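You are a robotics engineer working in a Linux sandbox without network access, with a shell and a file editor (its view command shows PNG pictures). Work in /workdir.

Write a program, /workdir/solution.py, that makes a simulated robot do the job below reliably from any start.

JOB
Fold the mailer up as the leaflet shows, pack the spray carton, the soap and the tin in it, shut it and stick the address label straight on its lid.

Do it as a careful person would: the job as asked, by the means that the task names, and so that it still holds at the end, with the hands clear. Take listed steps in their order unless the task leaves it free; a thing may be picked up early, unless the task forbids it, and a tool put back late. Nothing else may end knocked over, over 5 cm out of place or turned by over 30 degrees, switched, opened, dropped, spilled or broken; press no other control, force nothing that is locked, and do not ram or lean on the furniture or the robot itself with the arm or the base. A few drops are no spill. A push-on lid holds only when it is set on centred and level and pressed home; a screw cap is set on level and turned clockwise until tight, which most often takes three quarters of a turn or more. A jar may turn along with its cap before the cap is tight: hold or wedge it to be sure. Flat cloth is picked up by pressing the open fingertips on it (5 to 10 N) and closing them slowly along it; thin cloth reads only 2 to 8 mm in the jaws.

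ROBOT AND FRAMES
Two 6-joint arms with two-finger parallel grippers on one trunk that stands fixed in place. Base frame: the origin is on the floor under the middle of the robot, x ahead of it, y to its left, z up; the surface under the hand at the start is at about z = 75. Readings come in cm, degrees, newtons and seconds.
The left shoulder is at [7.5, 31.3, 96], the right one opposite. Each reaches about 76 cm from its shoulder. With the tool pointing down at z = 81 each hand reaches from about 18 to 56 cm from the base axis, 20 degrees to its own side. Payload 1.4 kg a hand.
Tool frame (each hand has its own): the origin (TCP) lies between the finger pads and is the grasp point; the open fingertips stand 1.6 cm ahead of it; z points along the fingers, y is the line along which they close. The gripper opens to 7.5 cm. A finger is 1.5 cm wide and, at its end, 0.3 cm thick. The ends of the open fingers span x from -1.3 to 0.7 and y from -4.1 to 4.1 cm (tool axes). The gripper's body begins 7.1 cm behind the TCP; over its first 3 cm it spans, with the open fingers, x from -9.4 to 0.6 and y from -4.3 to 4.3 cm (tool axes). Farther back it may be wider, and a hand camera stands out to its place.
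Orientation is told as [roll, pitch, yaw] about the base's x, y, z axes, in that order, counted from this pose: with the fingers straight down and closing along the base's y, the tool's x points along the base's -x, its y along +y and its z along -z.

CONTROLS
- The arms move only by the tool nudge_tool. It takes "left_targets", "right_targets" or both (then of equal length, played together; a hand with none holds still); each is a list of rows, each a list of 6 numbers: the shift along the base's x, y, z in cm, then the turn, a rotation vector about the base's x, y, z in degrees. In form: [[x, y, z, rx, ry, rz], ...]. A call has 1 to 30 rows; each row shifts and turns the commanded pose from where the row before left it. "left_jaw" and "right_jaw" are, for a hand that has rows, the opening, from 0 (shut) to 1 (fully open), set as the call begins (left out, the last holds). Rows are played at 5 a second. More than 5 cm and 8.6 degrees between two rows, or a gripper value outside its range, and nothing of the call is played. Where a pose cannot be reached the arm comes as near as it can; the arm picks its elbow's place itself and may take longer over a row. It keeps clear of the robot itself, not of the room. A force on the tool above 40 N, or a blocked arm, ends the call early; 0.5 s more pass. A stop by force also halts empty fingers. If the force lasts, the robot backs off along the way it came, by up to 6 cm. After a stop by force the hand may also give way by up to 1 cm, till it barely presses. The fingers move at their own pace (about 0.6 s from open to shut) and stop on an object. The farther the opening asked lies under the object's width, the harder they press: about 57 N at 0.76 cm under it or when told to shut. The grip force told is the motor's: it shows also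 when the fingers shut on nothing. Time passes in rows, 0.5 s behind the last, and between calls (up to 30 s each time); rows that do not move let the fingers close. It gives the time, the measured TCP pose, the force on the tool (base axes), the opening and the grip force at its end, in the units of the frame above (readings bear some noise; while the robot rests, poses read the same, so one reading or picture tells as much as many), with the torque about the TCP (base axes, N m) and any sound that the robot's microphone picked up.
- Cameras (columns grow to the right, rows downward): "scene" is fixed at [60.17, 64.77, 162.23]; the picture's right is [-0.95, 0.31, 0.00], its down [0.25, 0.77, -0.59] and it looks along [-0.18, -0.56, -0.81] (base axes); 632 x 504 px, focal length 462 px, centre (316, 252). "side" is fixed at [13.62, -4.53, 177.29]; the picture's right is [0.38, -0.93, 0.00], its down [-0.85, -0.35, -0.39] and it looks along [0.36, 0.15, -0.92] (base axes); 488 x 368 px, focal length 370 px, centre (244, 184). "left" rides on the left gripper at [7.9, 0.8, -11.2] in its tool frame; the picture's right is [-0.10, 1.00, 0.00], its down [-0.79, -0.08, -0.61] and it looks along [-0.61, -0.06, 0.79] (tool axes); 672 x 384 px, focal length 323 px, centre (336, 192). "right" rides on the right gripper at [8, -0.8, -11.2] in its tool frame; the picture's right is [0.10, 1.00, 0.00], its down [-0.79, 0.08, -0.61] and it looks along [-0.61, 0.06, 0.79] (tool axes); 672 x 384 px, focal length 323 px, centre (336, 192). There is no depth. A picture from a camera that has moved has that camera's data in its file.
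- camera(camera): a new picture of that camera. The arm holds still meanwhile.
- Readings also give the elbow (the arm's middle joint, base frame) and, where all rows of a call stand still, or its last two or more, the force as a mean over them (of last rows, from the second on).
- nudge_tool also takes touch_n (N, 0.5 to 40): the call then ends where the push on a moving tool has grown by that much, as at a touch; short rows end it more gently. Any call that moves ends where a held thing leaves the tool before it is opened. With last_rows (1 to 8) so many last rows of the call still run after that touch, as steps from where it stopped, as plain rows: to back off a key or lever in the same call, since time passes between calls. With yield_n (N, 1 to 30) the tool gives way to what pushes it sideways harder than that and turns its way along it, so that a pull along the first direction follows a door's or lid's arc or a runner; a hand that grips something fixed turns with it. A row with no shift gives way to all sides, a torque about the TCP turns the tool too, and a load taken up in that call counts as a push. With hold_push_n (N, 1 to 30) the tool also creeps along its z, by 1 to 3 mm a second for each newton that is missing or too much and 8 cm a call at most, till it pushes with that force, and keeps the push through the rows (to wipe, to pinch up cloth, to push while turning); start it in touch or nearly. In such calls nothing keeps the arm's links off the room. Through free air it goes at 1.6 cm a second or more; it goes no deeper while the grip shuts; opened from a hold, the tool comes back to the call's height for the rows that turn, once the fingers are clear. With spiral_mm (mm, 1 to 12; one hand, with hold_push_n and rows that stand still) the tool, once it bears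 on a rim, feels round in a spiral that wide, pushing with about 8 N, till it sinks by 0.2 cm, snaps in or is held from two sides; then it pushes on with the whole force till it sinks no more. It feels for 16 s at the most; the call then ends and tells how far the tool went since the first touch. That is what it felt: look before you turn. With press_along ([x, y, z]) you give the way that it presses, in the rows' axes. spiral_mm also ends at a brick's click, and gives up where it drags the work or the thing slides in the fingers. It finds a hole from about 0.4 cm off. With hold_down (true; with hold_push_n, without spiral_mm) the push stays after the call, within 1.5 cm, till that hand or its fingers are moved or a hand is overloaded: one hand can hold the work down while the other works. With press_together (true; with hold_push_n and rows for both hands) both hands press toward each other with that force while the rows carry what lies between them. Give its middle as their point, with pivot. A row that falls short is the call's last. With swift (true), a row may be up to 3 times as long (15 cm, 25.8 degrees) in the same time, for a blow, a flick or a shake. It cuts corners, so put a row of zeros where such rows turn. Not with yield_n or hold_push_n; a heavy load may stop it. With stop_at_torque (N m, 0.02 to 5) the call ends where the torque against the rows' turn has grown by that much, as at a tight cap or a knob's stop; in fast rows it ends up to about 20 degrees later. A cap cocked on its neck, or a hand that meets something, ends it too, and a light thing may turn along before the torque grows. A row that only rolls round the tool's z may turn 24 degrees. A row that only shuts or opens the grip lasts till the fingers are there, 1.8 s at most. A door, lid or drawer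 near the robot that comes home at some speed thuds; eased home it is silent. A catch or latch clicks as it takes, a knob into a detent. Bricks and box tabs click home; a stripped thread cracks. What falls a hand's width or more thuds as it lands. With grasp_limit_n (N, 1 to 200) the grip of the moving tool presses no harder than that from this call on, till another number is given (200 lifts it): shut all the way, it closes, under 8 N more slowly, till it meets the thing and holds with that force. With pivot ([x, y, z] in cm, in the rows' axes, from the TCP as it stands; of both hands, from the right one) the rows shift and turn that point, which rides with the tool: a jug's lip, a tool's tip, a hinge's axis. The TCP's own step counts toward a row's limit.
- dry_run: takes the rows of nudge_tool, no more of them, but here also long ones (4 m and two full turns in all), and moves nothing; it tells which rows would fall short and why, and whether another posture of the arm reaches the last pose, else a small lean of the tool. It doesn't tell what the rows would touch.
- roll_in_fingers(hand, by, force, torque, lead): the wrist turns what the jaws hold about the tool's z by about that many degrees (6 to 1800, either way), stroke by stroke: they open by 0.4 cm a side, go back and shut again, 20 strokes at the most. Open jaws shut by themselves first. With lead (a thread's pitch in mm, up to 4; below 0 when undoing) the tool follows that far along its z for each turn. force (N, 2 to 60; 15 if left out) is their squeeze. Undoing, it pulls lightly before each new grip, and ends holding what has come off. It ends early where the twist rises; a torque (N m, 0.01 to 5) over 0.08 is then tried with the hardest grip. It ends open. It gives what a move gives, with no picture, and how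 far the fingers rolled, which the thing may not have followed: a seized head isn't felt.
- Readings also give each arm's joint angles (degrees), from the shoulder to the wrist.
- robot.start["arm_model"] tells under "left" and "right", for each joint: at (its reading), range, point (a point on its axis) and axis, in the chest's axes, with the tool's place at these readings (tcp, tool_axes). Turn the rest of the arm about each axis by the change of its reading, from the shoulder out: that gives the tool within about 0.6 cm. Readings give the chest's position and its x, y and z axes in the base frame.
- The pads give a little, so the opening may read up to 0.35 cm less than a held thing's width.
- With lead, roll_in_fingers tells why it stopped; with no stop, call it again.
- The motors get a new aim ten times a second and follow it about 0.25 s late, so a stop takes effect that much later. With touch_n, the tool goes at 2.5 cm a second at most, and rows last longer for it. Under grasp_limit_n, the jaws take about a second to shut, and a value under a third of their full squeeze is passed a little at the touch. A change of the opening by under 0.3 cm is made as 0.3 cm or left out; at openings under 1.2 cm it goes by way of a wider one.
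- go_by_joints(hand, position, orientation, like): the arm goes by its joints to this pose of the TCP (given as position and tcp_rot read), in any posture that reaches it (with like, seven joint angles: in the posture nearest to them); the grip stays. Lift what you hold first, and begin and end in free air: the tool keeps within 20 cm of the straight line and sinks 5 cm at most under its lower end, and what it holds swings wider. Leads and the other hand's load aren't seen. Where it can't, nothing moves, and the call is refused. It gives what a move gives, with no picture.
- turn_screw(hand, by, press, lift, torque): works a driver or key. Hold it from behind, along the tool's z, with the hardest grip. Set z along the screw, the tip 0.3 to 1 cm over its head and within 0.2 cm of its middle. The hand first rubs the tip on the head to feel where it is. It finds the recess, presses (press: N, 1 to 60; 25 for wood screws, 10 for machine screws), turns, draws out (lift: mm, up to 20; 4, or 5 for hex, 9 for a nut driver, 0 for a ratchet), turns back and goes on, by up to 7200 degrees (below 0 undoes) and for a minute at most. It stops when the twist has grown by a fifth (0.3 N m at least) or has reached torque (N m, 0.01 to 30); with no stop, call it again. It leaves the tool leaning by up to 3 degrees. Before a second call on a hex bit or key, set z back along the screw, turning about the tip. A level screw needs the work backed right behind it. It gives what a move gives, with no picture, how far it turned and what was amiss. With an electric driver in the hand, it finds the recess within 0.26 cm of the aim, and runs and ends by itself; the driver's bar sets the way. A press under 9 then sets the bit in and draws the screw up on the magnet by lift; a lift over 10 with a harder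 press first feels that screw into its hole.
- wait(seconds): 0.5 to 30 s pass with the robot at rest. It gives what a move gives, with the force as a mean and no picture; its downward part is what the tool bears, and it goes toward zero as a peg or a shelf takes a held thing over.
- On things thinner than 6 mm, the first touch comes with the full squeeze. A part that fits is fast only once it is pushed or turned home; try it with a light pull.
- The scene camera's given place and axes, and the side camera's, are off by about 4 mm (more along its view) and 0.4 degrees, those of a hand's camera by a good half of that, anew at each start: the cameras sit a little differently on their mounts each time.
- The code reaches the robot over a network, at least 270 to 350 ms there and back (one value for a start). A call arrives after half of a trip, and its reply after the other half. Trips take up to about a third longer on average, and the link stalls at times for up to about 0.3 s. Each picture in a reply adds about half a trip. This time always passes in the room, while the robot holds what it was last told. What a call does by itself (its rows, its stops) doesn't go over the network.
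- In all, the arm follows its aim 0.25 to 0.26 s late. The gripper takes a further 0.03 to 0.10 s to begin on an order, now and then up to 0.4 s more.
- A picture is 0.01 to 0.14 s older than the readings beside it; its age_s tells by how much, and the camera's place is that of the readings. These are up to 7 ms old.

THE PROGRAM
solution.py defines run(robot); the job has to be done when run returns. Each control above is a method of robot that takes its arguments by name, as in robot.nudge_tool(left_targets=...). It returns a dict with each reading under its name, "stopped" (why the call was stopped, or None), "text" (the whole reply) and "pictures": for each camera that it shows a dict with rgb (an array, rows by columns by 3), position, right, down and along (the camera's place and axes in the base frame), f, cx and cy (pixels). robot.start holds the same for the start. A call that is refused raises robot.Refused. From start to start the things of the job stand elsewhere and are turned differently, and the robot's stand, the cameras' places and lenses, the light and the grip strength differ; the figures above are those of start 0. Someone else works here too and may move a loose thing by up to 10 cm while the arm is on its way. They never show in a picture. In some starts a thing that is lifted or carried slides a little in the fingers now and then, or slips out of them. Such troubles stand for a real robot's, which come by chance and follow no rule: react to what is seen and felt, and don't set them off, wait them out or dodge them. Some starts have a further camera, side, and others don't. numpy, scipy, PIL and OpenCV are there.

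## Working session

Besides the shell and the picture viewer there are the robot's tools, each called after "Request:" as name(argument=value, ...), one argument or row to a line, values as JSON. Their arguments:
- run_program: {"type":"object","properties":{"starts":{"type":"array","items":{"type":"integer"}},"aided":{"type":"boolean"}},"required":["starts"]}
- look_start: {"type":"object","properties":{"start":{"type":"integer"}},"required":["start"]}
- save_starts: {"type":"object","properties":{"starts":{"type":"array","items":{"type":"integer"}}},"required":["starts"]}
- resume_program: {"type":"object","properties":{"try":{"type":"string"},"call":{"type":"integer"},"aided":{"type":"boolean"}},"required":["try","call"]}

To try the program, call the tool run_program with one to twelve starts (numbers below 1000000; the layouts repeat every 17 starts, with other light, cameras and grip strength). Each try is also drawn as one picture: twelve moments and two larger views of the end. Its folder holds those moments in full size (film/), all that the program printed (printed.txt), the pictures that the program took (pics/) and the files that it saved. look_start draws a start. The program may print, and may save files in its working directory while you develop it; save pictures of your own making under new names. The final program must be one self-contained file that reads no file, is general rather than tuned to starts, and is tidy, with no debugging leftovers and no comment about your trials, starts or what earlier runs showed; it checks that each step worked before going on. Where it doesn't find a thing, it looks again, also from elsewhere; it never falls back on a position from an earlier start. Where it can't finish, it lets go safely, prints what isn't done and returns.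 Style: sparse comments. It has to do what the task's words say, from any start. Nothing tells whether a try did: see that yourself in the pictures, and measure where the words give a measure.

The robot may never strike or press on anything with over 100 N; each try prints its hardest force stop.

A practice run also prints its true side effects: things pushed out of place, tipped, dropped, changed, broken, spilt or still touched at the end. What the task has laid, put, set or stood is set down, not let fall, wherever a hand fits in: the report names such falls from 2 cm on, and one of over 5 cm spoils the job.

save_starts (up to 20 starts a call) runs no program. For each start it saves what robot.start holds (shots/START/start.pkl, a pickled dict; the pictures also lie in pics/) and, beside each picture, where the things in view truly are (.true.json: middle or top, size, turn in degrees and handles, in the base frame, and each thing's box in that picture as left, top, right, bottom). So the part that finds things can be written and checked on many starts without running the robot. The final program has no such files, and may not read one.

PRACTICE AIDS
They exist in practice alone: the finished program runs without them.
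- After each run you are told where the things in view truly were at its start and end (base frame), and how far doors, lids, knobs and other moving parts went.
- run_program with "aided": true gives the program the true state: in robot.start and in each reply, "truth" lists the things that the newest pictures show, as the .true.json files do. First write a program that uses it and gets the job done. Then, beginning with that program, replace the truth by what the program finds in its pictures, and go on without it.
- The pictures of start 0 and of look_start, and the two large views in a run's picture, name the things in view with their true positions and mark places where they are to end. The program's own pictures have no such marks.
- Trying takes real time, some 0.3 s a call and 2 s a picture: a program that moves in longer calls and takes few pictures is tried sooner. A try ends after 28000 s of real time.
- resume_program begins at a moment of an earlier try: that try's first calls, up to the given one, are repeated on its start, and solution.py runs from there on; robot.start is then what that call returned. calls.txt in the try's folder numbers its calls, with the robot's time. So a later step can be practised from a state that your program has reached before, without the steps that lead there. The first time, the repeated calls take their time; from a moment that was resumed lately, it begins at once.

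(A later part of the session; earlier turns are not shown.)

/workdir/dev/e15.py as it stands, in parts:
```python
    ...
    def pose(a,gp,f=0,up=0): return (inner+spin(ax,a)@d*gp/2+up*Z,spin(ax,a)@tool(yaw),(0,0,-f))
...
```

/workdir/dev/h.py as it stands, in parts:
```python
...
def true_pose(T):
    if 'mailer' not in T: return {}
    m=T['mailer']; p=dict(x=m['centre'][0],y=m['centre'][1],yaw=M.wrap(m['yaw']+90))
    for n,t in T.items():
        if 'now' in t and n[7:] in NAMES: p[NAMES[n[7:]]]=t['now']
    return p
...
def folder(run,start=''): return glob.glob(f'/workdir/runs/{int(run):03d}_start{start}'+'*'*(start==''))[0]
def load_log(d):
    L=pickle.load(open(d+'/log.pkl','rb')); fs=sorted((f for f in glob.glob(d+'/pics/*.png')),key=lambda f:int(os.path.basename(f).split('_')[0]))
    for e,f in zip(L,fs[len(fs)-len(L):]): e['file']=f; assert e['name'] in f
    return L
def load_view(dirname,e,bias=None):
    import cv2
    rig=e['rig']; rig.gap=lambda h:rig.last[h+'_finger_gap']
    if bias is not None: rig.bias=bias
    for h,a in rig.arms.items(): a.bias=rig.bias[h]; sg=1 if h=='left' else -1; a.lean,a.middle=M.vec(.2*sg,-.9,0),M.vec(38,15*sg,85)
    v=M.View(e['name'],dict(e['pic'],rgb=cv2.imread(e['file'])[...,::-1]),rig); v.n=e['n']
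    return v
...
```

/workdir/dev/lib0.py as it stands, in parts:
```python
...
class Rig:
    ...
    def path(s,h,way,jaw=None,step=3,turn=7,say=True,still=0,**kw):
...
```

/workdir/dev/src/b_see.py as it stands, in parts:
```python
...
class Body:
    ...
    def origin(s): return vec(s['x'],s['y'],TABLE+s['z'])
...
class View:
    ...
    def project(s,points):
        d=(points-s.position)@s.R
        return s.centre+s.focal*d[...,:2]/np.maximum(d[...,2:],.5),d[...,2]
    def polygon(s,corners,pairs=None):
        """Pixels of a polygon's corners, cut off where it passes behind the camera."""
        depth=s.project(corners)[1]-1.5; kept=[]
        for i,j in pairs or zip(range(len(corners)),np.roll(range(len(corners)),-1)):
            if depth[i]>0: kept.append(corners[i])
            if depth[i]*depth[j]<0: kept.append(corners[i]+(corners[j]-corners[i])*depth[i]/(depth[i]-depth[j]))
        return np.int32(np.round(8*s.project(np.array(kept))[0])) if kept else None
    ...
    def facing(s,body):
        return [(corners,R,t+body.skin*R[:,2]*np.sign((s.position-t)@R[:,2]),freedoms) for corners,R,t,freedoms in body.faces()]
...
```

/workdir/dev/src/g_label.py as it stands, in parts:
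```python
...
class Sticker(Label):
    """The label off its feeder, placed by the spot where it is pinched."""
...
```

```bash
cd /workdir; cat /tmp/f1.py; grep -h "| F " runs/1{09,10,11}_start*/o.txt | sed 's/.*L1.. at//' | awk '{print $(NF-3),$(NF-2),$(NF-1),$NF}' | tr '\n' ';'
```

```text
import sys; sys.path.insert(0,'/workdir/dev'); import h,numpy as np,cv2
M=h.M; ims=[]
for run,st,kind,ns in ((109,80,M.Tin,(396,402,414,416)),(109,82,M.Carton,(348,)),(109,80,M.Carton,(378,))):
    d=h.folder(run,st); L=h.load_log(d)
    for e in L:
        if e['n'] in ns:
            v=h.load_view(d,e); t=e['T'][kind.name]; c=np.array(t['centre'])
            th,like=M.Plan([v],kind.size[2]).spot(kind,c); f=M.fit(th,[v],dict(x=1,y=1,yaw=10),(1,.7,.5,.3,.3))
            print(e['n'],e['name'],c,round(like,2),th.pose,f.origin(),f.support)
            im=cv2.imread(e['file']); im[v.robot>0]=im[v.robot>0]//2+np.uint8([0,0,60])
            for corners,R,tt,_ in f.faces(): cv2.polylines(im,[v.polygon(tt+corners@R.T)],True,(0,255,255),1,shift=3)
            ims.append(im)
cv2.imwrite('/tmp/m.png',np.vstack([np.hstack(ims[i:i+2]) for i in (0,2,4)]))
F 87.1/88.6 B 47.6/45.9;F 88.0/88.4 B 45.0/45.1;F 77.9/78.3 B 44.7/44.9;F 77.5/77.5 B 44.3/44.5;F 77.8/77.5 B 44.1/44.5;F 89.5/89.5 B 89.9/90.9;F 87.1/87.1 B 87.2/87.6;F 82.4/88.2 B 47.6/46.0;F 87.2/88.3 B 42.9/42.8;F 78.9/78.0 B 38.9/39.1;F 78.9/77.4 B 39.1/39.1;F 78.5/77.5 B 39.2/39.1;F 88.1/87.1 B 89.8/90.8;F 86.7/85.7 B 87.6/88.2;F 87.7/88.6 B 48.0/46.0;F 88.4/88.8 B 44.9/44.9;F 78.0/78.0 B 44.1/44.4;F 77.4/77.1 B 43.8/44.2;F 77.8/77.3 B 43.8/44.2;F 86.2/84.8 B 90.0/90.9;F 83.6/80.6 B 61.6/62.7;F 84.0/80.6 B 45.6/62.7;F 82.2/80.6 B 45.7/46.4;F 87.2/88.5 B 47.8/46.1;F 87.6/88.8 B 46.6/46.0;F 78.2/77.8 B 45.7/45.6;F 78.0/77.5 B 45.2/45.2;F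 78.2/77.6 B 45.0/45.2;F 88.8/88.3 B 90.4/90.7;F 87.8/87.2 B 86.9/86.8;F 89.3/88.4 B 47.7/46.2;F 88.4/88.3 B 45.7/46.1;F 77.9/78.2 B 45.1/45.7;F 77.5/77.6 B 44.7/45.2;F 78.2/77.8 B 44.2/45.2;F 95.6/92.5 B 89.5/91.0;F 93.4/92.5 B 78.9/79.1;F 81.9/82.3 B 88.2/88.3;F 85.3/84.3 B 89.1/90.4;F 86.7/86.9 B 86.8/87.8;F 86.1/88.4 B 47.4/45.4;F 87.6/88.3 B 44.7/44.8;F 77.8/78.0 B 44.3/44.6;F 77.2/77.3 B 44.1/44.3;F 77.4/77.1 B 43.8/44.3;F 93.3/92.5 B 89.7/90.8;F 93.4/92.5 B 81.3/81.5;F 88.3/86.8 B 87.6/87.3;F 87.2/87.7 B 48.8/46.0;F 88.2/87.9 B 45.7/45.9;F 79.8/77.8 B 44.7/45.3;F 79.4/77.0 B 44.4/44.9;F 78.0/77.0 B 44.0/44.9;F 93.0/92.5 B 90.8/91.5;F 91.8/92.5 B 81.2/81.3;F 86.0/87.7 B 85.5/85.5;F 84.8/88.0 B 46.9/46.1;F 87.6/88.3 B 44.8/44.8;F 80.0/78.3 B 44.0/44.4;F 80.1/77.5 B 43.7/44.2;F 79.1/77.6 B 43.5/44.2;F 89.3/87.4 B 89.8/90.7;F 86.0/84.5 B 88.3/88.8;F 86.7/87.9 B 46.5/46.0;F 87.6/88.3 B 45.7/45.9;F 82.1/77.7 B 45.4/45.9;F 76.9/77.0 B 45.2/45.5;F 77.9/77.4 B 44.9/45.5;F 92.4/92.5 B 86.2/87.2;F 93.4/91.8 B 83.4/83.0;F 92.2/92.5 B 80.3/80.1;F 85.9/86.4 B 85.6/85.7;F 87.9/88.1 B 45.3/45.7;F 87.0/88.1 B 45.0/45.6;F 82.9/78.3 B 44.4/45.0;F 79.9/77.4 B 43.9/44.6;F 78.7/77.5 B 43.8/44.6;F 92.3/92.5 B 86.4/87.3;F 91.8/92.4 B 82.1/82.3;F 84.5/86.6 B 87.3/87.5;F 86.4/88.5 B 85.5/85.7;F 84.8/88.2 B 45.8/45.8;F 88.3/88.4 B 42.8/43.1;F 77.7/77.8 B 42.5/42.8;F 77.6/77.6 B 42.4/42.8;F 77.8/77.6 B 42.1/42.8;F 91.4/91.4 B 88.8/89.8;F 89.6/89.4 B 85.1/85.2;F 87.1/87.9 B 47.8/45.8;F 87.4/88.1 B 45.4/45.8;F 82.3/78.0 B 44.9/45.5;F 77.5/77.4 B 44.6/45.1;F 78.3/77.8 B 44.4/44.7;F 88.6/87.6 B 89.8/90.6;F 88.6/86.0 B 87.5/87.9;F 79.6/88.7 B 48.4/45.7;F 87.8/88.5 B 44.9/45.5;F 82.8/78.5 B 44.2/44.6;F 80.5/77.7 B 44.1/44.5;F 78.5/78.0 B 43.8/44.5;F 88.6/87.9 B 89.4/90.5;F 88.3/87.8 B 86.4/86.6;F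 89.1/88.3 B 46.8/46.0;F 88.6/88.4 B 41.8/42.5;F 81.2/77.6 B 41.1/41.7;F 77.4/77.1 B 41.1/41.7;F 77.8/77.1 B 41.3/41.7;F 94.2/92.5 B 85.9/86.9;F 94.0/92.5 B 80.9/81.1;F 86.7/87.2 B 85.4/85.6;F 86.2/87.9 B 47.0/45.8;F 86.2/88.1 B 44.7/44.9;F 79.6/77.8 B 44.2/44.7;F 77.8/77.2 B 44.1/44.5;F 77.7/77.0 B 43.7/44.5;F 85.9/92.5 B 89.1/90.0;F 85.9/92.5 B 88.6/89.6;
```

```bash
cd /workdir; cat > /tmp/ov.py <<'E'
import sys; sys.path.insert(0,'/workdir/dev'); import h,numpy as np,cv2
M=h.M
def draw(v,e,body,col=(0,255,255),im=None,z=2):
    if im is None:
        im=cv2.imread(e['file']); im[v.robot>0]=(im[v.robot>0]*.7+np.array([0,0,40])).astype('u1'); im=cv2.resize(im,None,fx=z,fy=z,interpolation=cv2.INTER_CUBIC)
    for corners,R,tt,_ in v.facing(body):
        P=v.polygon(tt+corners@R.T)
        if P is not None: cv2.polylines(im,[np.int32(P*z+4*(z-1))],True,col,1,cv2.LINE_AA,shift=3)
    return im
def crop(v,im,p,w,hh,z=2):
    c=(v.project(np.array(p))[0]*z).astype(int); x=int(np.clip(c[0]-w//2,0,max(im.shape[1]-w,0))); y=int(np.clip(c[1]-hh//2,0,max(im.shape[0]-hh,0)))
    o=np.zeros((hh,w,3),'u1'); s=im[y:y+hh,x:x+w]; o[:s.shape[0],:s.shape[1]]=s; return o
E
cat > /tmp/p2.py <<'E'
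from ov import *
d=h.folder(111,99); L=h.load_log(d)
es=[e for e in L if 268<=e['n']<=271]; nxt=[e for e in L if e['n']==281][0]['mailer']
print({k:round(v,1) for k,v in nxt.pose.items()}); print(h.true_pose(es[-1]['T']))
ims=[]
for e in es:
    v=h.load_view(d,e); z=1.2 if v.arm else 4
    ims.append(crop(v,draw(v,e,nxt,z=z),nxt.origin()+[0,0,4],800,460,z))
cv2.imwrite('/tmp/m.png',np.vstack([np.hstack(ims[:2]),np.hstack(ims[2:])]))
E
cd /tmp; python3 p2.py
```

```text
{'x': np.float64(40.7), 'y': np.float64(2.9), 'z': 0.0, 'yaw': np.float64(0.5), 'pitch': 0.0, 'roll': 0.0, ('inner', 1): np.float64(20.4), ('top', 1): np.float64(1.5), ('back ear', 1): np.float64(90.4), ('inner', -1): np.float64(22.4), ('top', -1): np.float64(0.7), ('back ear', -1): np.float64(90.3), 'back': np.float64(89.1), 'front': np.float64(85.9), ('front ear', 1): np.float64(98.5), ('front ear', -1): np.float64(100.1)}
{'x': 40.5, 'y': 2.4, 'yaw': 0.0, ('top', -1): 3.8, ('inner', -1): 19.3, ('front ear', 1): 107.1, ('outer', -1): 0.2, 'front': 92.5, ('front ear', -1): 103.3, ('back ear', -1): 90.3, ('outer', 1): 0.1, ('top', 1): 1.4, ('inner', 1): 19.1, ('wing', -1): 0.0, ('back ear', 1): 89.8, 'back': 90.0, 'lid': -1.4, ('wing', 1): 0.1, 'tuck': -0.0}
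```

View /tmp/m.png

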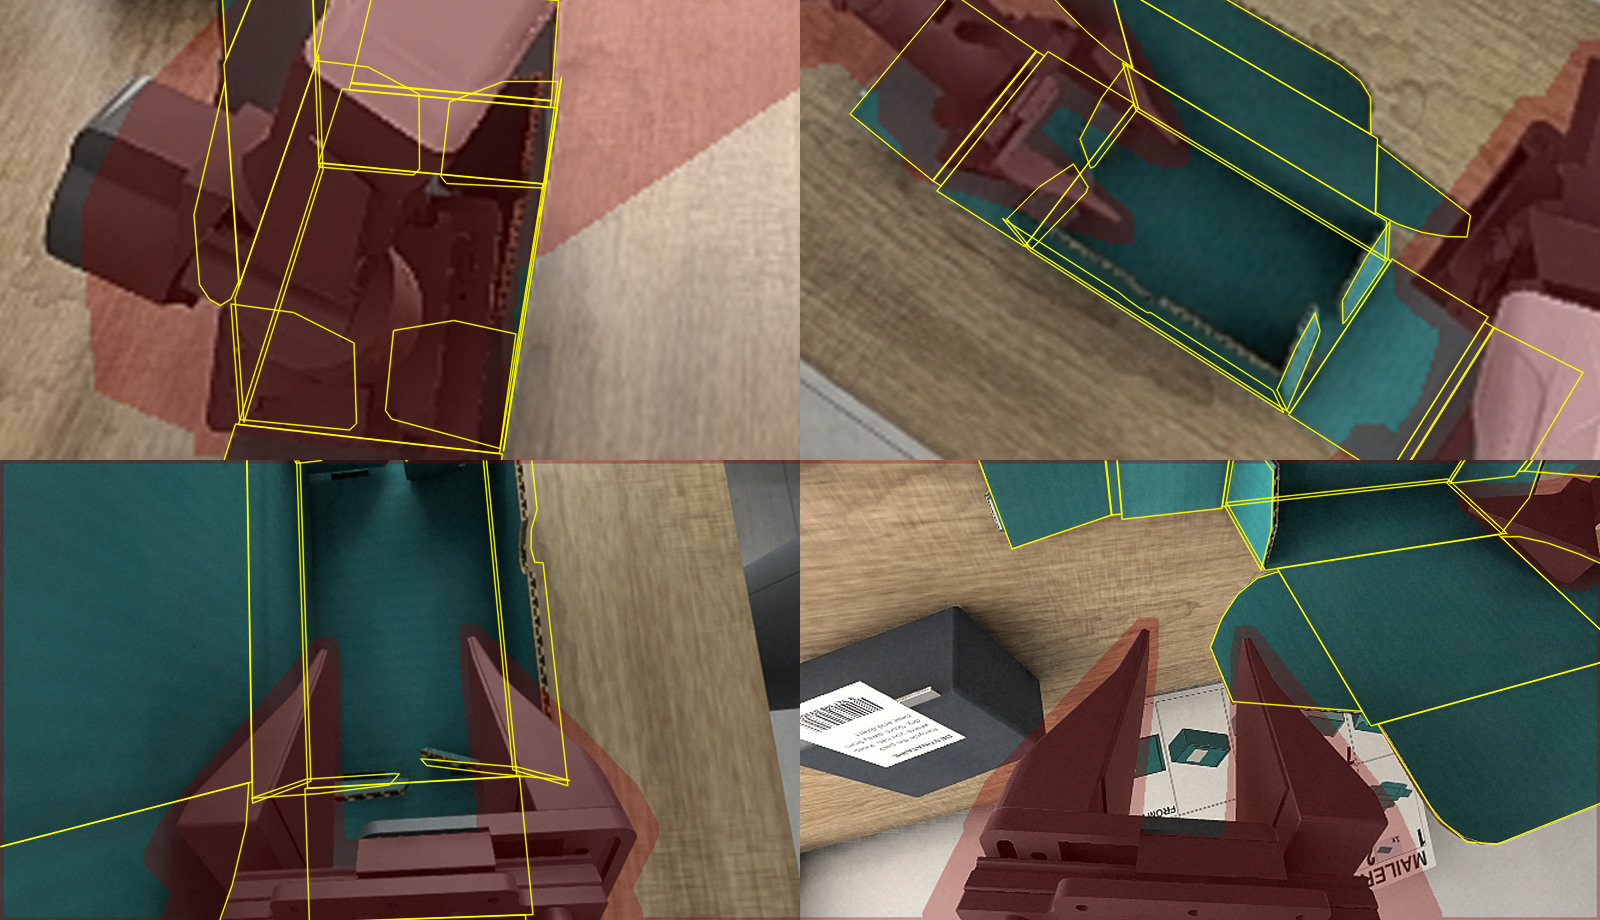

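```bash
cd /tmp; cat > /tmp/p3.py <<'E'
from ov import *
ims=[]
for st,ns in ((96,(559,563,567)),(90,(542,546,550))):
  d=h.folder(111,st); L=h.load_log(d)
  for n in ns:
    e=[e for e in L if e['n']==n][0]; v=h.load_view(d,e); t=e['T']['address label']; print(e['name'],t)
    ims.append(crop(v,draw(v,e,M.Sticker(x=0,y=0),z=1.2),t['centre'],600,460,1.2))
cv2.imwrite('/tmp/m.png',np.vstack([np.hstack(ims[:3]),np.hstack(ims[3:])]))
E
python3 p3.py; grep -h " label " /workdir/runs/1{09,10,11}_start*/o.txt | sed 's/np.float64//;s/array//g' | cut -c1-120
```

```text
left {'name': 'address label', 'centre': [39.7, -1.6, 85.4], 'size': [6.0, 8.0, 0.0], 'yaw': -94.0, 'tilt': 27, 'foot_top_z': [83.2, 87.6]}
left {'name': 'address label', 'centre': [40.6, -0.7, 85.4], 'size': [6.0, 8.0, 0.0], 'yaw': -90.0, 'tilt': 27, 'foot_top_z': [83.2, 87.6]}
left {'name': 'address label', 'centre': [39.8, -0.7, 85.8], 'size': [6.0, 8.0, 0.0], 'yaw': -75.0, 'tilt': 27, 'foot_top_z': [83.6, 87.9]}
left {'name': 'address label', 'centre': [40.8, -1.7, 85.2], 'size': [6.0, 8.0, 0.0], 'yaw': -93.0, 'tilt': 28, 'foot_top_z': [83.1, 87.3]}
left {'name': 'address label', 'centre': [40.7, -0.9, 85.6], 'size': [6.0, 8.0, 0.0], 'yaw': -90.0, 'tilt': 27, 'foot_top_z': [83.5, 87.6]}
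left {'name': 'address label', 'centre': [40.4, -1.1, 85.7], 'size': [6.0, 8.0, 0.0], 'yaw': -88.0, 'tilt': 27, 'foot_top_z': [83.7, 87.8]}
 label 562 (([-0.3, -1.8, 10.4]), (0.4), 26, 99, 0.99) true (([-0.4, -1.8, 10.2]), 1.0)
 label 586 (([-0.1, -1.9,  7.1]), (-0.0), -2, 273, 1.0) true (([ 0. , -1.9,  7. ]), 0.0)
 label 560 (([ 0.1, -2.4, 10.7]), (0.9), 27, 85, 0.99) true (([ 0. , -2.3, 10.7]), 0.0)
 label 564 (([-0.3, -1.9, 10.7]), (1.1), 25, 86, 1.0) true (([-0.4, -1.8, 10.6]), -1.0)
 label 588 (([-0.4, -2. ,  7.1]), (-1.0), -2, 203, 1.0) true (([-0.3, -1.8,  7. ]), -1.0)
 label 517 (([ 0. , -2.1, 10.4]), (1.3), 22, 71, 0.75) true (([ 0. , -2.1, 10.5]), 1.0)
 label 541 (([ 0.2, -1.7,  7.1]), (0.2), -2, 258, 0.99) true (([ 0.2, -1.6,  7. ]), 0.0)
 label 545 (([-0.4, -1.8, 10.7]), (1.0), 26, 89, 0.99) true (([-0.4, -1.9, 10.6]), 0.0)
 label 569 (([-0.1, -1.8,  7.1]), (0.4), -2, 203, 1.0) true (([-0.1, -1.9,  7. ]), 0.0)
 label 538 (([-0.1, -1.6, 10.7]), (2.6), 26, 88, 0.97) true (([-0.1, -1.9, 10.6]), 2.0)
 label 542 (([-0.2, -2.1, 10.6]), (-1.2), 27, 99, 0.95) true (([-0.2, -2.3, 10.5]), -1.0)
 label 566 (([-0.2, -2.2,  7.1]), (-1.4), -2, 205, 1.0) true (([-0.1, -2.4,  7. ]), -1.0)
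 label 545 (([ 0.2, -2. , 10.3]), (-0.8), 25, 103, 0.73) true (([ 0.1, -2.1, 10.4]), -1.0)
 label 569 (([ 0.3, -2.3,  7.1]), (-2.4), -1, 256, 0.98) true (([ 0.4, -2.3,  7.1]), -2.0)
 label 544 (([ 0.1, -2.5, 10.4]), (-2.6), 24, 73, 0.72) true (([ 0.1, -2.2, 10.2]), -3.0)
 label 548 (([ 0. , -1.6, 10.8]), (-2.0), 27, 72, 0.71) true (([ 0. , -1.4, 10.6]), 0.0)
 label 552 (([-0.2, -1.9, 10.8]), (-2.0), 29, 76, 0.78) true (([-0.3, -1.6, 10.7]), 2.0)
 label 577 (([-0.4, -1.9,  7.1]), (3.4), -1, 160, 0.96) true (([-0.3, -2. ,  7.1]), 4.0)
 label 558 (([ 0.1, -2. , 10.2]), (1.0), 24, 92, 0.79) true (([ 0.1, -2.1, 10.4]), 2.0)
 label 582 (([ 0. , -1.5,  7.1]), (1.1), -2, 203, 1.0) true (([ 0. , -1.7,  7. ]), 1.0)
 label 561 (([-0.8, -2.3, 10.7]), (-4.0), 22, 59, 0.58) true (([-0.7, -2.3, 10.4]), -4.0)
 label 565 (([ 0.4, -1.8, 10.3]), (-14.6), 36, 52, 0.65) true (([ 0.2, -1.4, 10.4]), 0.0)
 label 569 (([-0.1, -1.7, 10.5]), (1.3), 36, 57, 0.56) true (([-0.6, -1.4, 10.8]), 15.0)
 label 593 (([-0.9, -2. ,  7.1]), (15.1), -1, 174, 1.0) true (([-0.7, -2. ,  7. ]), 15.0)
== EXC call 593 Failed('the label does not lie straight on the lid') ['stick_label:67'] |  @40.4,0.7,0
```

View /tmp/m.png

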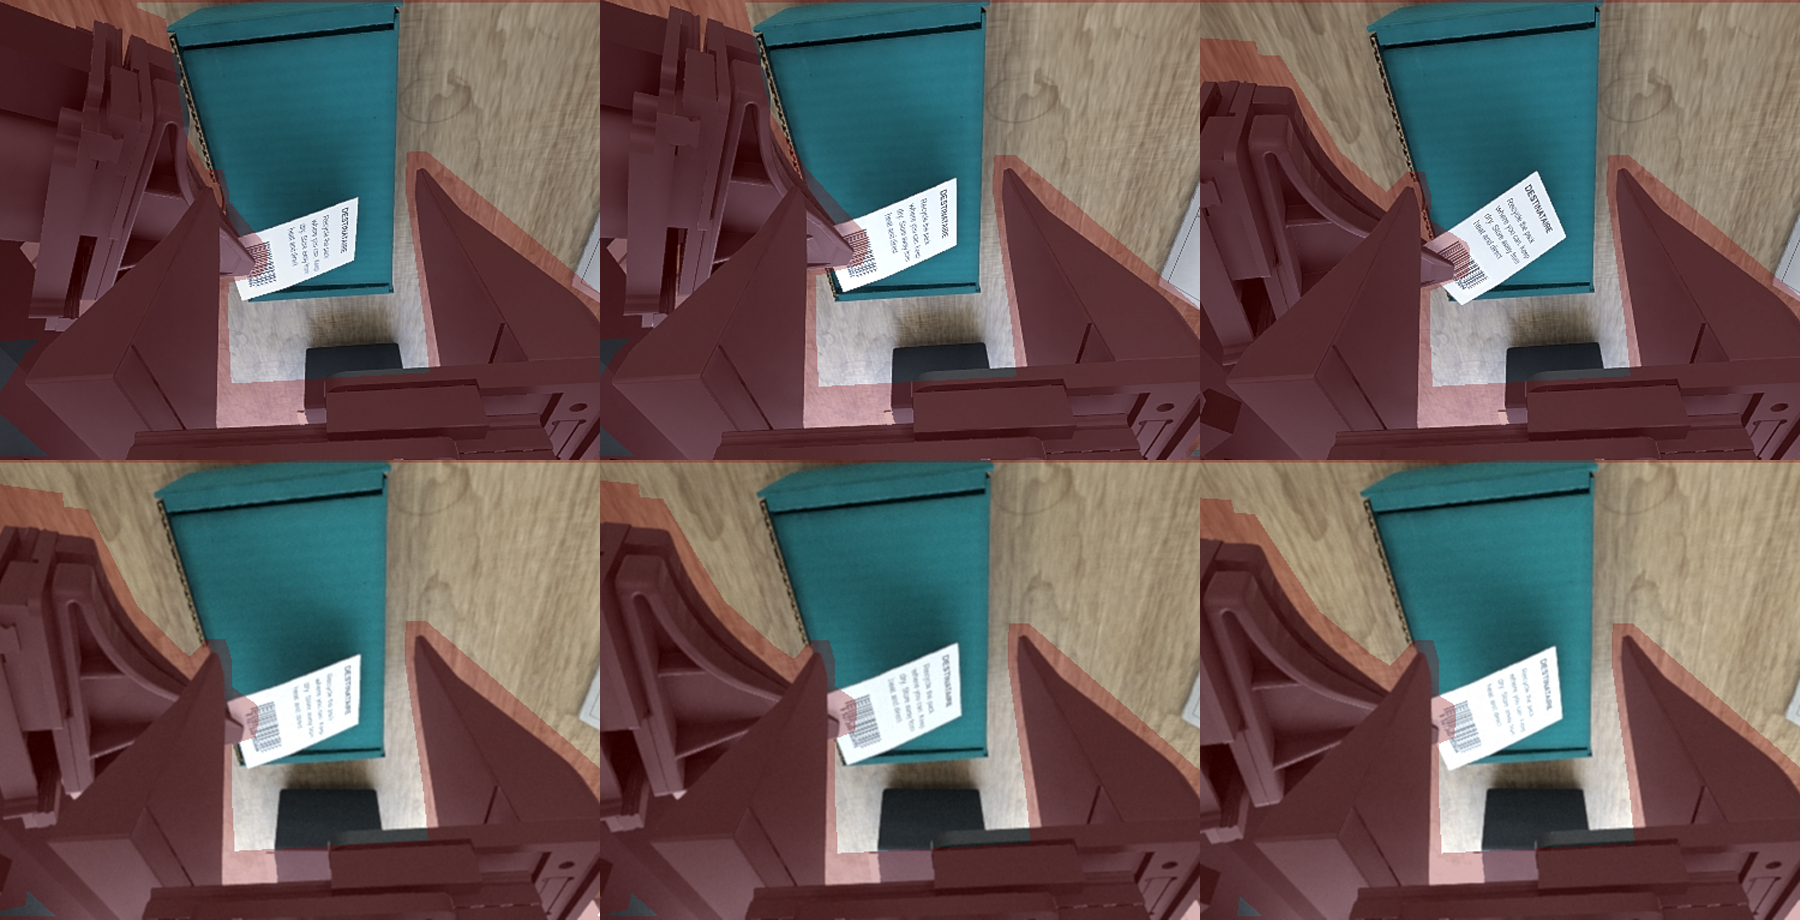

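```bash
cd /workdir; python3 dev/o.py 111 97 47:94 v | cut -c1-140; cd /tmp; cat > /tmp/p4.py <<'E'
from ov import *
import pickle
d=h.folder(111,97); L=h.load_log(d); H=pickle.load(open(d+'/hist.pkl','rb')); g=H[47][1]; print(g.foot,g.edge,g.creasing,g.rolling)
es=L[-4:]; ims=[]
for e in es:
    ims.append(cv2.resize(cv2.imread(e['file']),(800,520)))
cv2.imwrite('/tmp/m.png',np.vstack([np.hstack(ims[:2]),np.hstack(ims[2:])]))
E
python3 p4.py
```

```text
### 111_start97
#47 L67 r [53.5 -16.5 13] e [0.3 -0.5 0.5] F [6 2 0] g 1.99 |
== drag call 47 t 77 | @28.2,0.6,15
#48 L80 l [8.5 13 6.3] e [-0.1 -0.6 0.1] F [0 0 2] g 0.0 |
#48 L80 r [8.5 -13 6.3] e [0.3 0.2 0.1] F [0 0 1] g 0.0 |
 @52 L81 at [28 0.6 14.9] err [-0.2 -0 -0.1] 721 0.9
#53 L84 l [8.5 13 0.3] e [-0.2 -0.1 -0.2] F [0 -1 10] g 0.0 |
#53 L84 r [8.5 -13 0.3] e [-0.1 0.1 -0.1] F [2 1 10] g 0.0 |
#54 L85 l [18.3 16.3 0.3] e [-2.8 1 -0.1] F [-6 3 9] g 0.0 | @=(30.7, 5.7, 8, 0)
#54 L85 r [11.6 -8.9 0.3] e [-0.6 -0.3 -0.2] F [-5 4 8] g 0.0 |
#55 L86 l [18.3 16.3 4.3] e [0.1 0.1 0.1] F [0 0 -2] g 0.0 | @=(30.6, 5.7, 8, 0)
#55 L86 r [11.6 -8.9 4.3] e [0.2 -0.4 0.4] F [-2 -1 -2] g 0.0 |
#56 L80 l [-0 13 6.3] e [0.2 -0.1 -0] F [1 0 2] g 0.0 |
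#56 L80 r [-0 -13 6.3] e [0.2 0.1 0.2] F [0 0 2] g 0.0 |
 @60 L81 at [30.4 5.7 8.1] err [-0.2 0 0.1] 826 0.99
#61 L80 l [8.5 13 6.3] e [-0.1 -0 -0.1] F [1 1 1] g 0.0 |
#61 L80 r [8.5 -13 6.3] e [0.1 -0.1 -0.1] F [2 0 2] g 0.0 |
 @65 L81 at [30.5 5.7 8.2] err [-0.1 0 0.2] 824 1.0
#66 L84 l [8.5 13 0.3] e [-0.1 0.1 -0.1] F [0 0 11] g 0.0 |
#66 L84 r [8.5 -13 0.3] e [-0.1 -0.1 -0.1] F [3 1 12] g 0.0 |
#67 L85 l [13.1 13.5 0.3] e [-3 1 -0.1] F [-10 4 9] g 0.0 | @=(30.8, 7.4, 5, 0)
#67 L85 r [9.4 -12.2 0.3] e [-0.9 -0.3 -0.1] F [0 5 8] g 0.0 |
#68 L86 l [13.1 13.5 4.3] e [-0.2 0.1 0.2] F [-2 0 -2] g 0.0 |
#68 L86 r [9.4 -12.2 4.3] e [0.1 -0.3 0.4] F [-1 -1 -2] g 0.0 |
#69 L80 l [-0 13 6.3] e [0.1 0.1 0] F [0 1 3] g 0.0 |
#69 L80 r [-0 -13 6.3] e [-0.1 0 -0.1] F [1 0 2] g 0.0 |
 @73 L81 at [30.6 7.4 5] err [-0.2 -0 -0] 806 0.99
#74 L80 l [8.5 13 6.3] e [0.1 0.1 0.1] F [0 -1 2] g 0.0 |
#74 L80 r [8.5 -13 6.3] e [0 -0 0] F [0 0 2] g 0.0 |
 @78 L81 at [30.6 7.4 5] err [-0.2 -0 -0] 856 0.99
#79 L84 l [8.5 13 0.3] e [-0.2 -0 -0.1] F [2 0 9] g 0.0 |
#79 L84 r [8.5 -13 0.3] e [-0.1 -0.1 -0.1] F [4 0 11] g 0.0 |
#80 L85 l [12 12.6 0.3] e [-2.6 0.3 -0.2] F [-8 1 10] g 0.0 |
#80 L85 r [9.8 -13.3 0.3] e [-0.8 -0.2 -0.1] F [-6 1 8] g 0.0 |
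#81 L86 l [12 12.6 4.3] e [-0.1 0.2 0.2] F [-1 0 -2] g 0.0 |
#81 L86 r [9.8 -13.3 4.3] e [0.2 -0.3 0.4] F [-1 0 -2] g 0.0 |
#82 L80 l [-0 13 6.3] e [-0.1 0 0] F [1 0 1] g 0.0 |
#82 L80 r [-0 -13 6.3] e [0 0.1 0] F [3 2 1] g 0.0 |
 @86 L81 at [30.6 7.4 4.9] err [-0.2 -0 -0.1] 810 0.99
#87 L80 l [8.5 13 6.3] e [0.1 0 -0] F [0 0 2] g 0.0 |
#87 L80 r [8.5 -13 6.3] e [-0 -0 0.1] F [1 1 2] g 0.0 |
 @91 L81 at [30.6 7.4 4.9] err [-0.2 -0 -0.1] 857 0.99
#92 L84 l [8.5 13 0.3] e [-0.2 0 -0.1] F [2 0 12] g 0.0 |
#92 L84 r [8.5 -13 0.3] e [-0.2 -0 -0.1] F [-2 -2 11] g 0.0 |
#93 L85 l [12 12.6 0.3] e [-3.1 0.3 -0.1] F [-8 1 9] g 0.0 |
#93 L85 r [9.8 -13.3 0.3] e [-0.9 -0.2 -0.2] F [-8 2 8] g 0.0 |
#94 L86 l [12 12.6 4.3] e [-0.2 0.2 0.3] F [-1 0 -2] g 0.0 |
#94 L86 r [9.8 -13.3 4.3] e [-0.1 -0.4 0.2] F [-1 0 -2] g 0.0 |
== EXC call 94 Failed('the mailer would not slide') ['drag:87'] | @30.8,7.4,5
59.5 14.5 (np.float64(33.0), 8) (41.5, 16)
```

View /tmp/m.png

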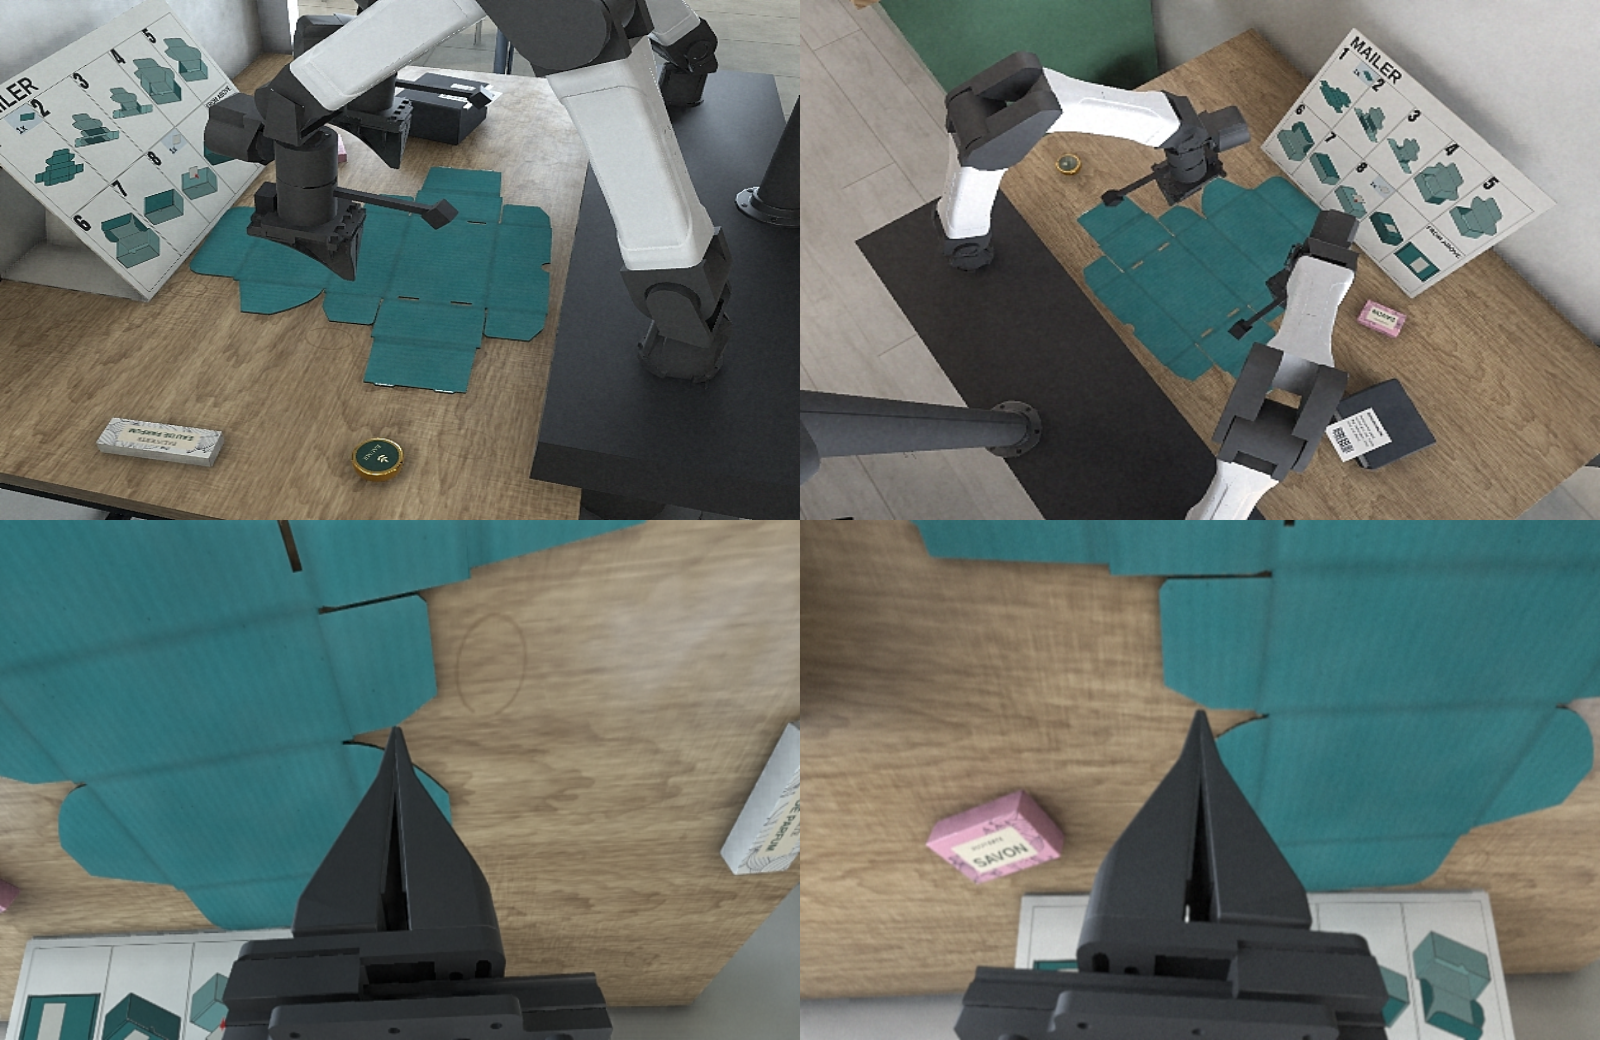

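```bash
cd /workdir; for d in runs/1{05,06,07,08,09,10,11}_start*; do [ -f $d/o.txt ] || continue; echo -n "$(basename $d): "; grep -E "^== (seat_wall|unbar|leave_walls|EXC|end|let go)" $d/o.txt | sed -E 's/== //; s/ t [0-9]+ \|//; s/(lbear|lfear|rfear|rbear|rout|lout|lid)=-?[0-9]+ ?//g; s/@.*//; s/call //' | cut -c1-60 | tr '\n' ';'; echo; done; cat /tmp/t11.py; cat /tmp/ed.py
```

```text
105_start68: seat_wall -1 312 rinn=134 rtop=26 ;unbar 325 rinn=90 rtop=91 ;seat_wall 1 346 linn=135 ltop=24 ;leave_walls 366 linn=91 ltop=89 ;end 375 t 624 real 354 |  ;
106_start74: seat_wall -1 303 rinn=64 rtop=98 ;unbar 310 rinn=89 rtop=92 ;seat_wall 1 331 linn=66 ltop=96 ;leave_walls 338 linn=90 ltop=90 ;end 347 t 604 real 267 |  ;
107_start68: seat_wall -1 315 rinn=134 rtop=28 ;EXC 336 Failed('the tabs did not click home') ['seat_wall:18;
108_start68: seat_wall -1 313 rinn=134 rtop=26 ;unbar 347 rinn=94 rtop=86 ;seat_wall 1 372 linn=70 ltop=93 ;end 388 t 651 real 262 | linn=91 ltop=90 ;
109_start77: seat_wall -1 310 back=86 front=89 rinn=134 rtop=26 ;unbar 334 rinn=90 rtop=90 ;seat_wall 1 356 linn=65 ltop=97 ;leave_walls 367 back=89 linn=90 ltop=90 ;end 586 t 1016 real 1748 |  ;
109_start78: seat_wall -1 338 rinn=133 rtop=27 ;unbar 362 rinn=90 rtop=91 ;seat_wall 1 384 linn=64 ltop=98 ;leave_walls 392 linn=91 ltop=90 ;EXC 630 Failed('the soap could not be packed') ['pack:43'] |;
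109_start79: EXC 310 Unreachable('the right hand cannot reach [47.  5. 81;
109_start80: seat_wall -1 328 rinn=64 rtop=98 ;unbar 336 rinn=89 rtop=91 ;seat_wall 1 358 linn=72 ltop=92 ;leave_walls 366 linn=90 ltop=90 ;EXC 426 Failed('the tin would not stay put') ['pack:38', 'pi;
109_start81: seat_wall -1 324 rinn=65 rtop=97 ;unbar 332 rinn=89 rtop=91 ;seat_wall 1 354 linn=73 ltop=91 ;leave_walls 362 linn=90 ;end 588 t 992 real 1643 |  ;
109_start82: seat_wall -1 298 rinn=67 rtop=96 ;unbar 306 rinn=90 rtop=91 ;seat_wall 1 328 linn=66 ltop=96 ;leave_walls 336 linn=90 ltop=90 ;EXC 348 Unreachable('the left hand cannot reach [50. 35. 90.;
109_start83: seat_wall -1 301 rinn=66 rtop=97 ;unbar 309 rinn=90 rtop=91 ;seat_wall 1 331 linn=76 ltop=89 ;leave_walls 347 linn=90 ;EXC 532 Unreachable('the left hand cannot reach [43.  6. 91.;
109_start84: seat_wall -1 280 back=87 front=87 rinn=64 rtop=98 ;unbar 291 rinn=90 rtop=90 ;seat_wall 1 313 linn=64 ltop=98 ;leave_walls 324 linn=90 ltop=91 ;end 541 t 914 real 1634 |  ;
110_start78: 
111_start100: seat_wall -1 309 rinn=66 rtop=96 ;unbar 317 rinn=90 rtop=91 ;seat_wall 1 340 linn=65 ltop=97 ;leave_walls 351 linn=90 ltop=90 ;end 569 t 981 real 1435 |  ;
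111_start85: seat_wall -1 301 rinn=66 rtop=97 ;unbar 309 rinn=90 rtop=91 ;seat_wall 1 332 linn=64 ltop=98 ;leave_walls 340 linn=90 ltop=90 ;end 566 t 974 real 1418 |  ;
111_start86: seat_wall -1 304 rinn=75 rtop=90 ;unbar 312 rinn=90 ;seat_wall 1 335 linn=67 ltop=96 ;leave_walls 346 linn=91 ltop=90 ;end 569 t 1006 real 1541 |  ;
111_start90: seat_wall -1 297 back=86 front=89 rinn=63 rtop=98 ;unbar 316 back=84 front=91 rinn=90 rtop=91 ;seat_wall 1 339 linn=66 ltop=96 ;leave_walls 350 back=89 linn=90 ltop=90 ;end 577 t 1003 real 1790 |  ;
111_start95: seat_wall -1 322 rinn=64 rtop=98 ;unbar 330 front=87 rinn=89 rtop=92 ;seat_wall 1 353 linn=66 ltop=96 ;leave_walls 361 linn=90 ltop=90 ;end 582 t 1013 real 1474 |  ;
111_start96: seat_wall -1 317 rinn=66 rtop=97 ;unbar 325 rinn=90 rtop=90 ;seat_wall 1 348 linn=64 ltop=98 ;leave_walls 359 linn=90 ltop=91 ;EXC 593 Failed('the label does not lie straight on the lid');
111_start97: EXC 94 Failed('the mailer would not slide') ['drag:87'] |  ;
111_start99: seat_wall -1 295 rinn=118 rtop=62 ;EXC 368 Failed('the tabs did not click home') ['seat_wall:21;
import sys; sys.path.insert(0,'/workdir/dev')
from dry2 import *
for x,y,y1 in ((33,3,3),(35.5,3,10),(36.5,12,18),(33,12,12)):
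    g=fake(3,(x,y)); g.creasing=(x,y); g.rolling=(41.5,y1); g.packing=(41.5,min(y1,10)); WORST.clear(); L=flat_steps(g)
    r=attempt(g,L[3:8]); g.lift_bar(); g.let_go(); g.mailer.pose.update(front=80,back=46); r2=attempt(g,L[6:14]+L[17:21])
    print(x,y,y1,r,r2,WORST)
def sub(f,a,b):
    f='/workdir/dev/src/'+f; t=open(f).read(); assert t.count(a)==1,(f,a,t.count(a)); open(f,'w').write(t.replace(a,b))
def between(f,a,b,new):
    f='/workdir/dev/src/'+f; t=open(f).read(); i=t.index(a); j=t.index(b,i) if b else len(t); open(f,'w').write(t[:i]+new+t[j:])
```

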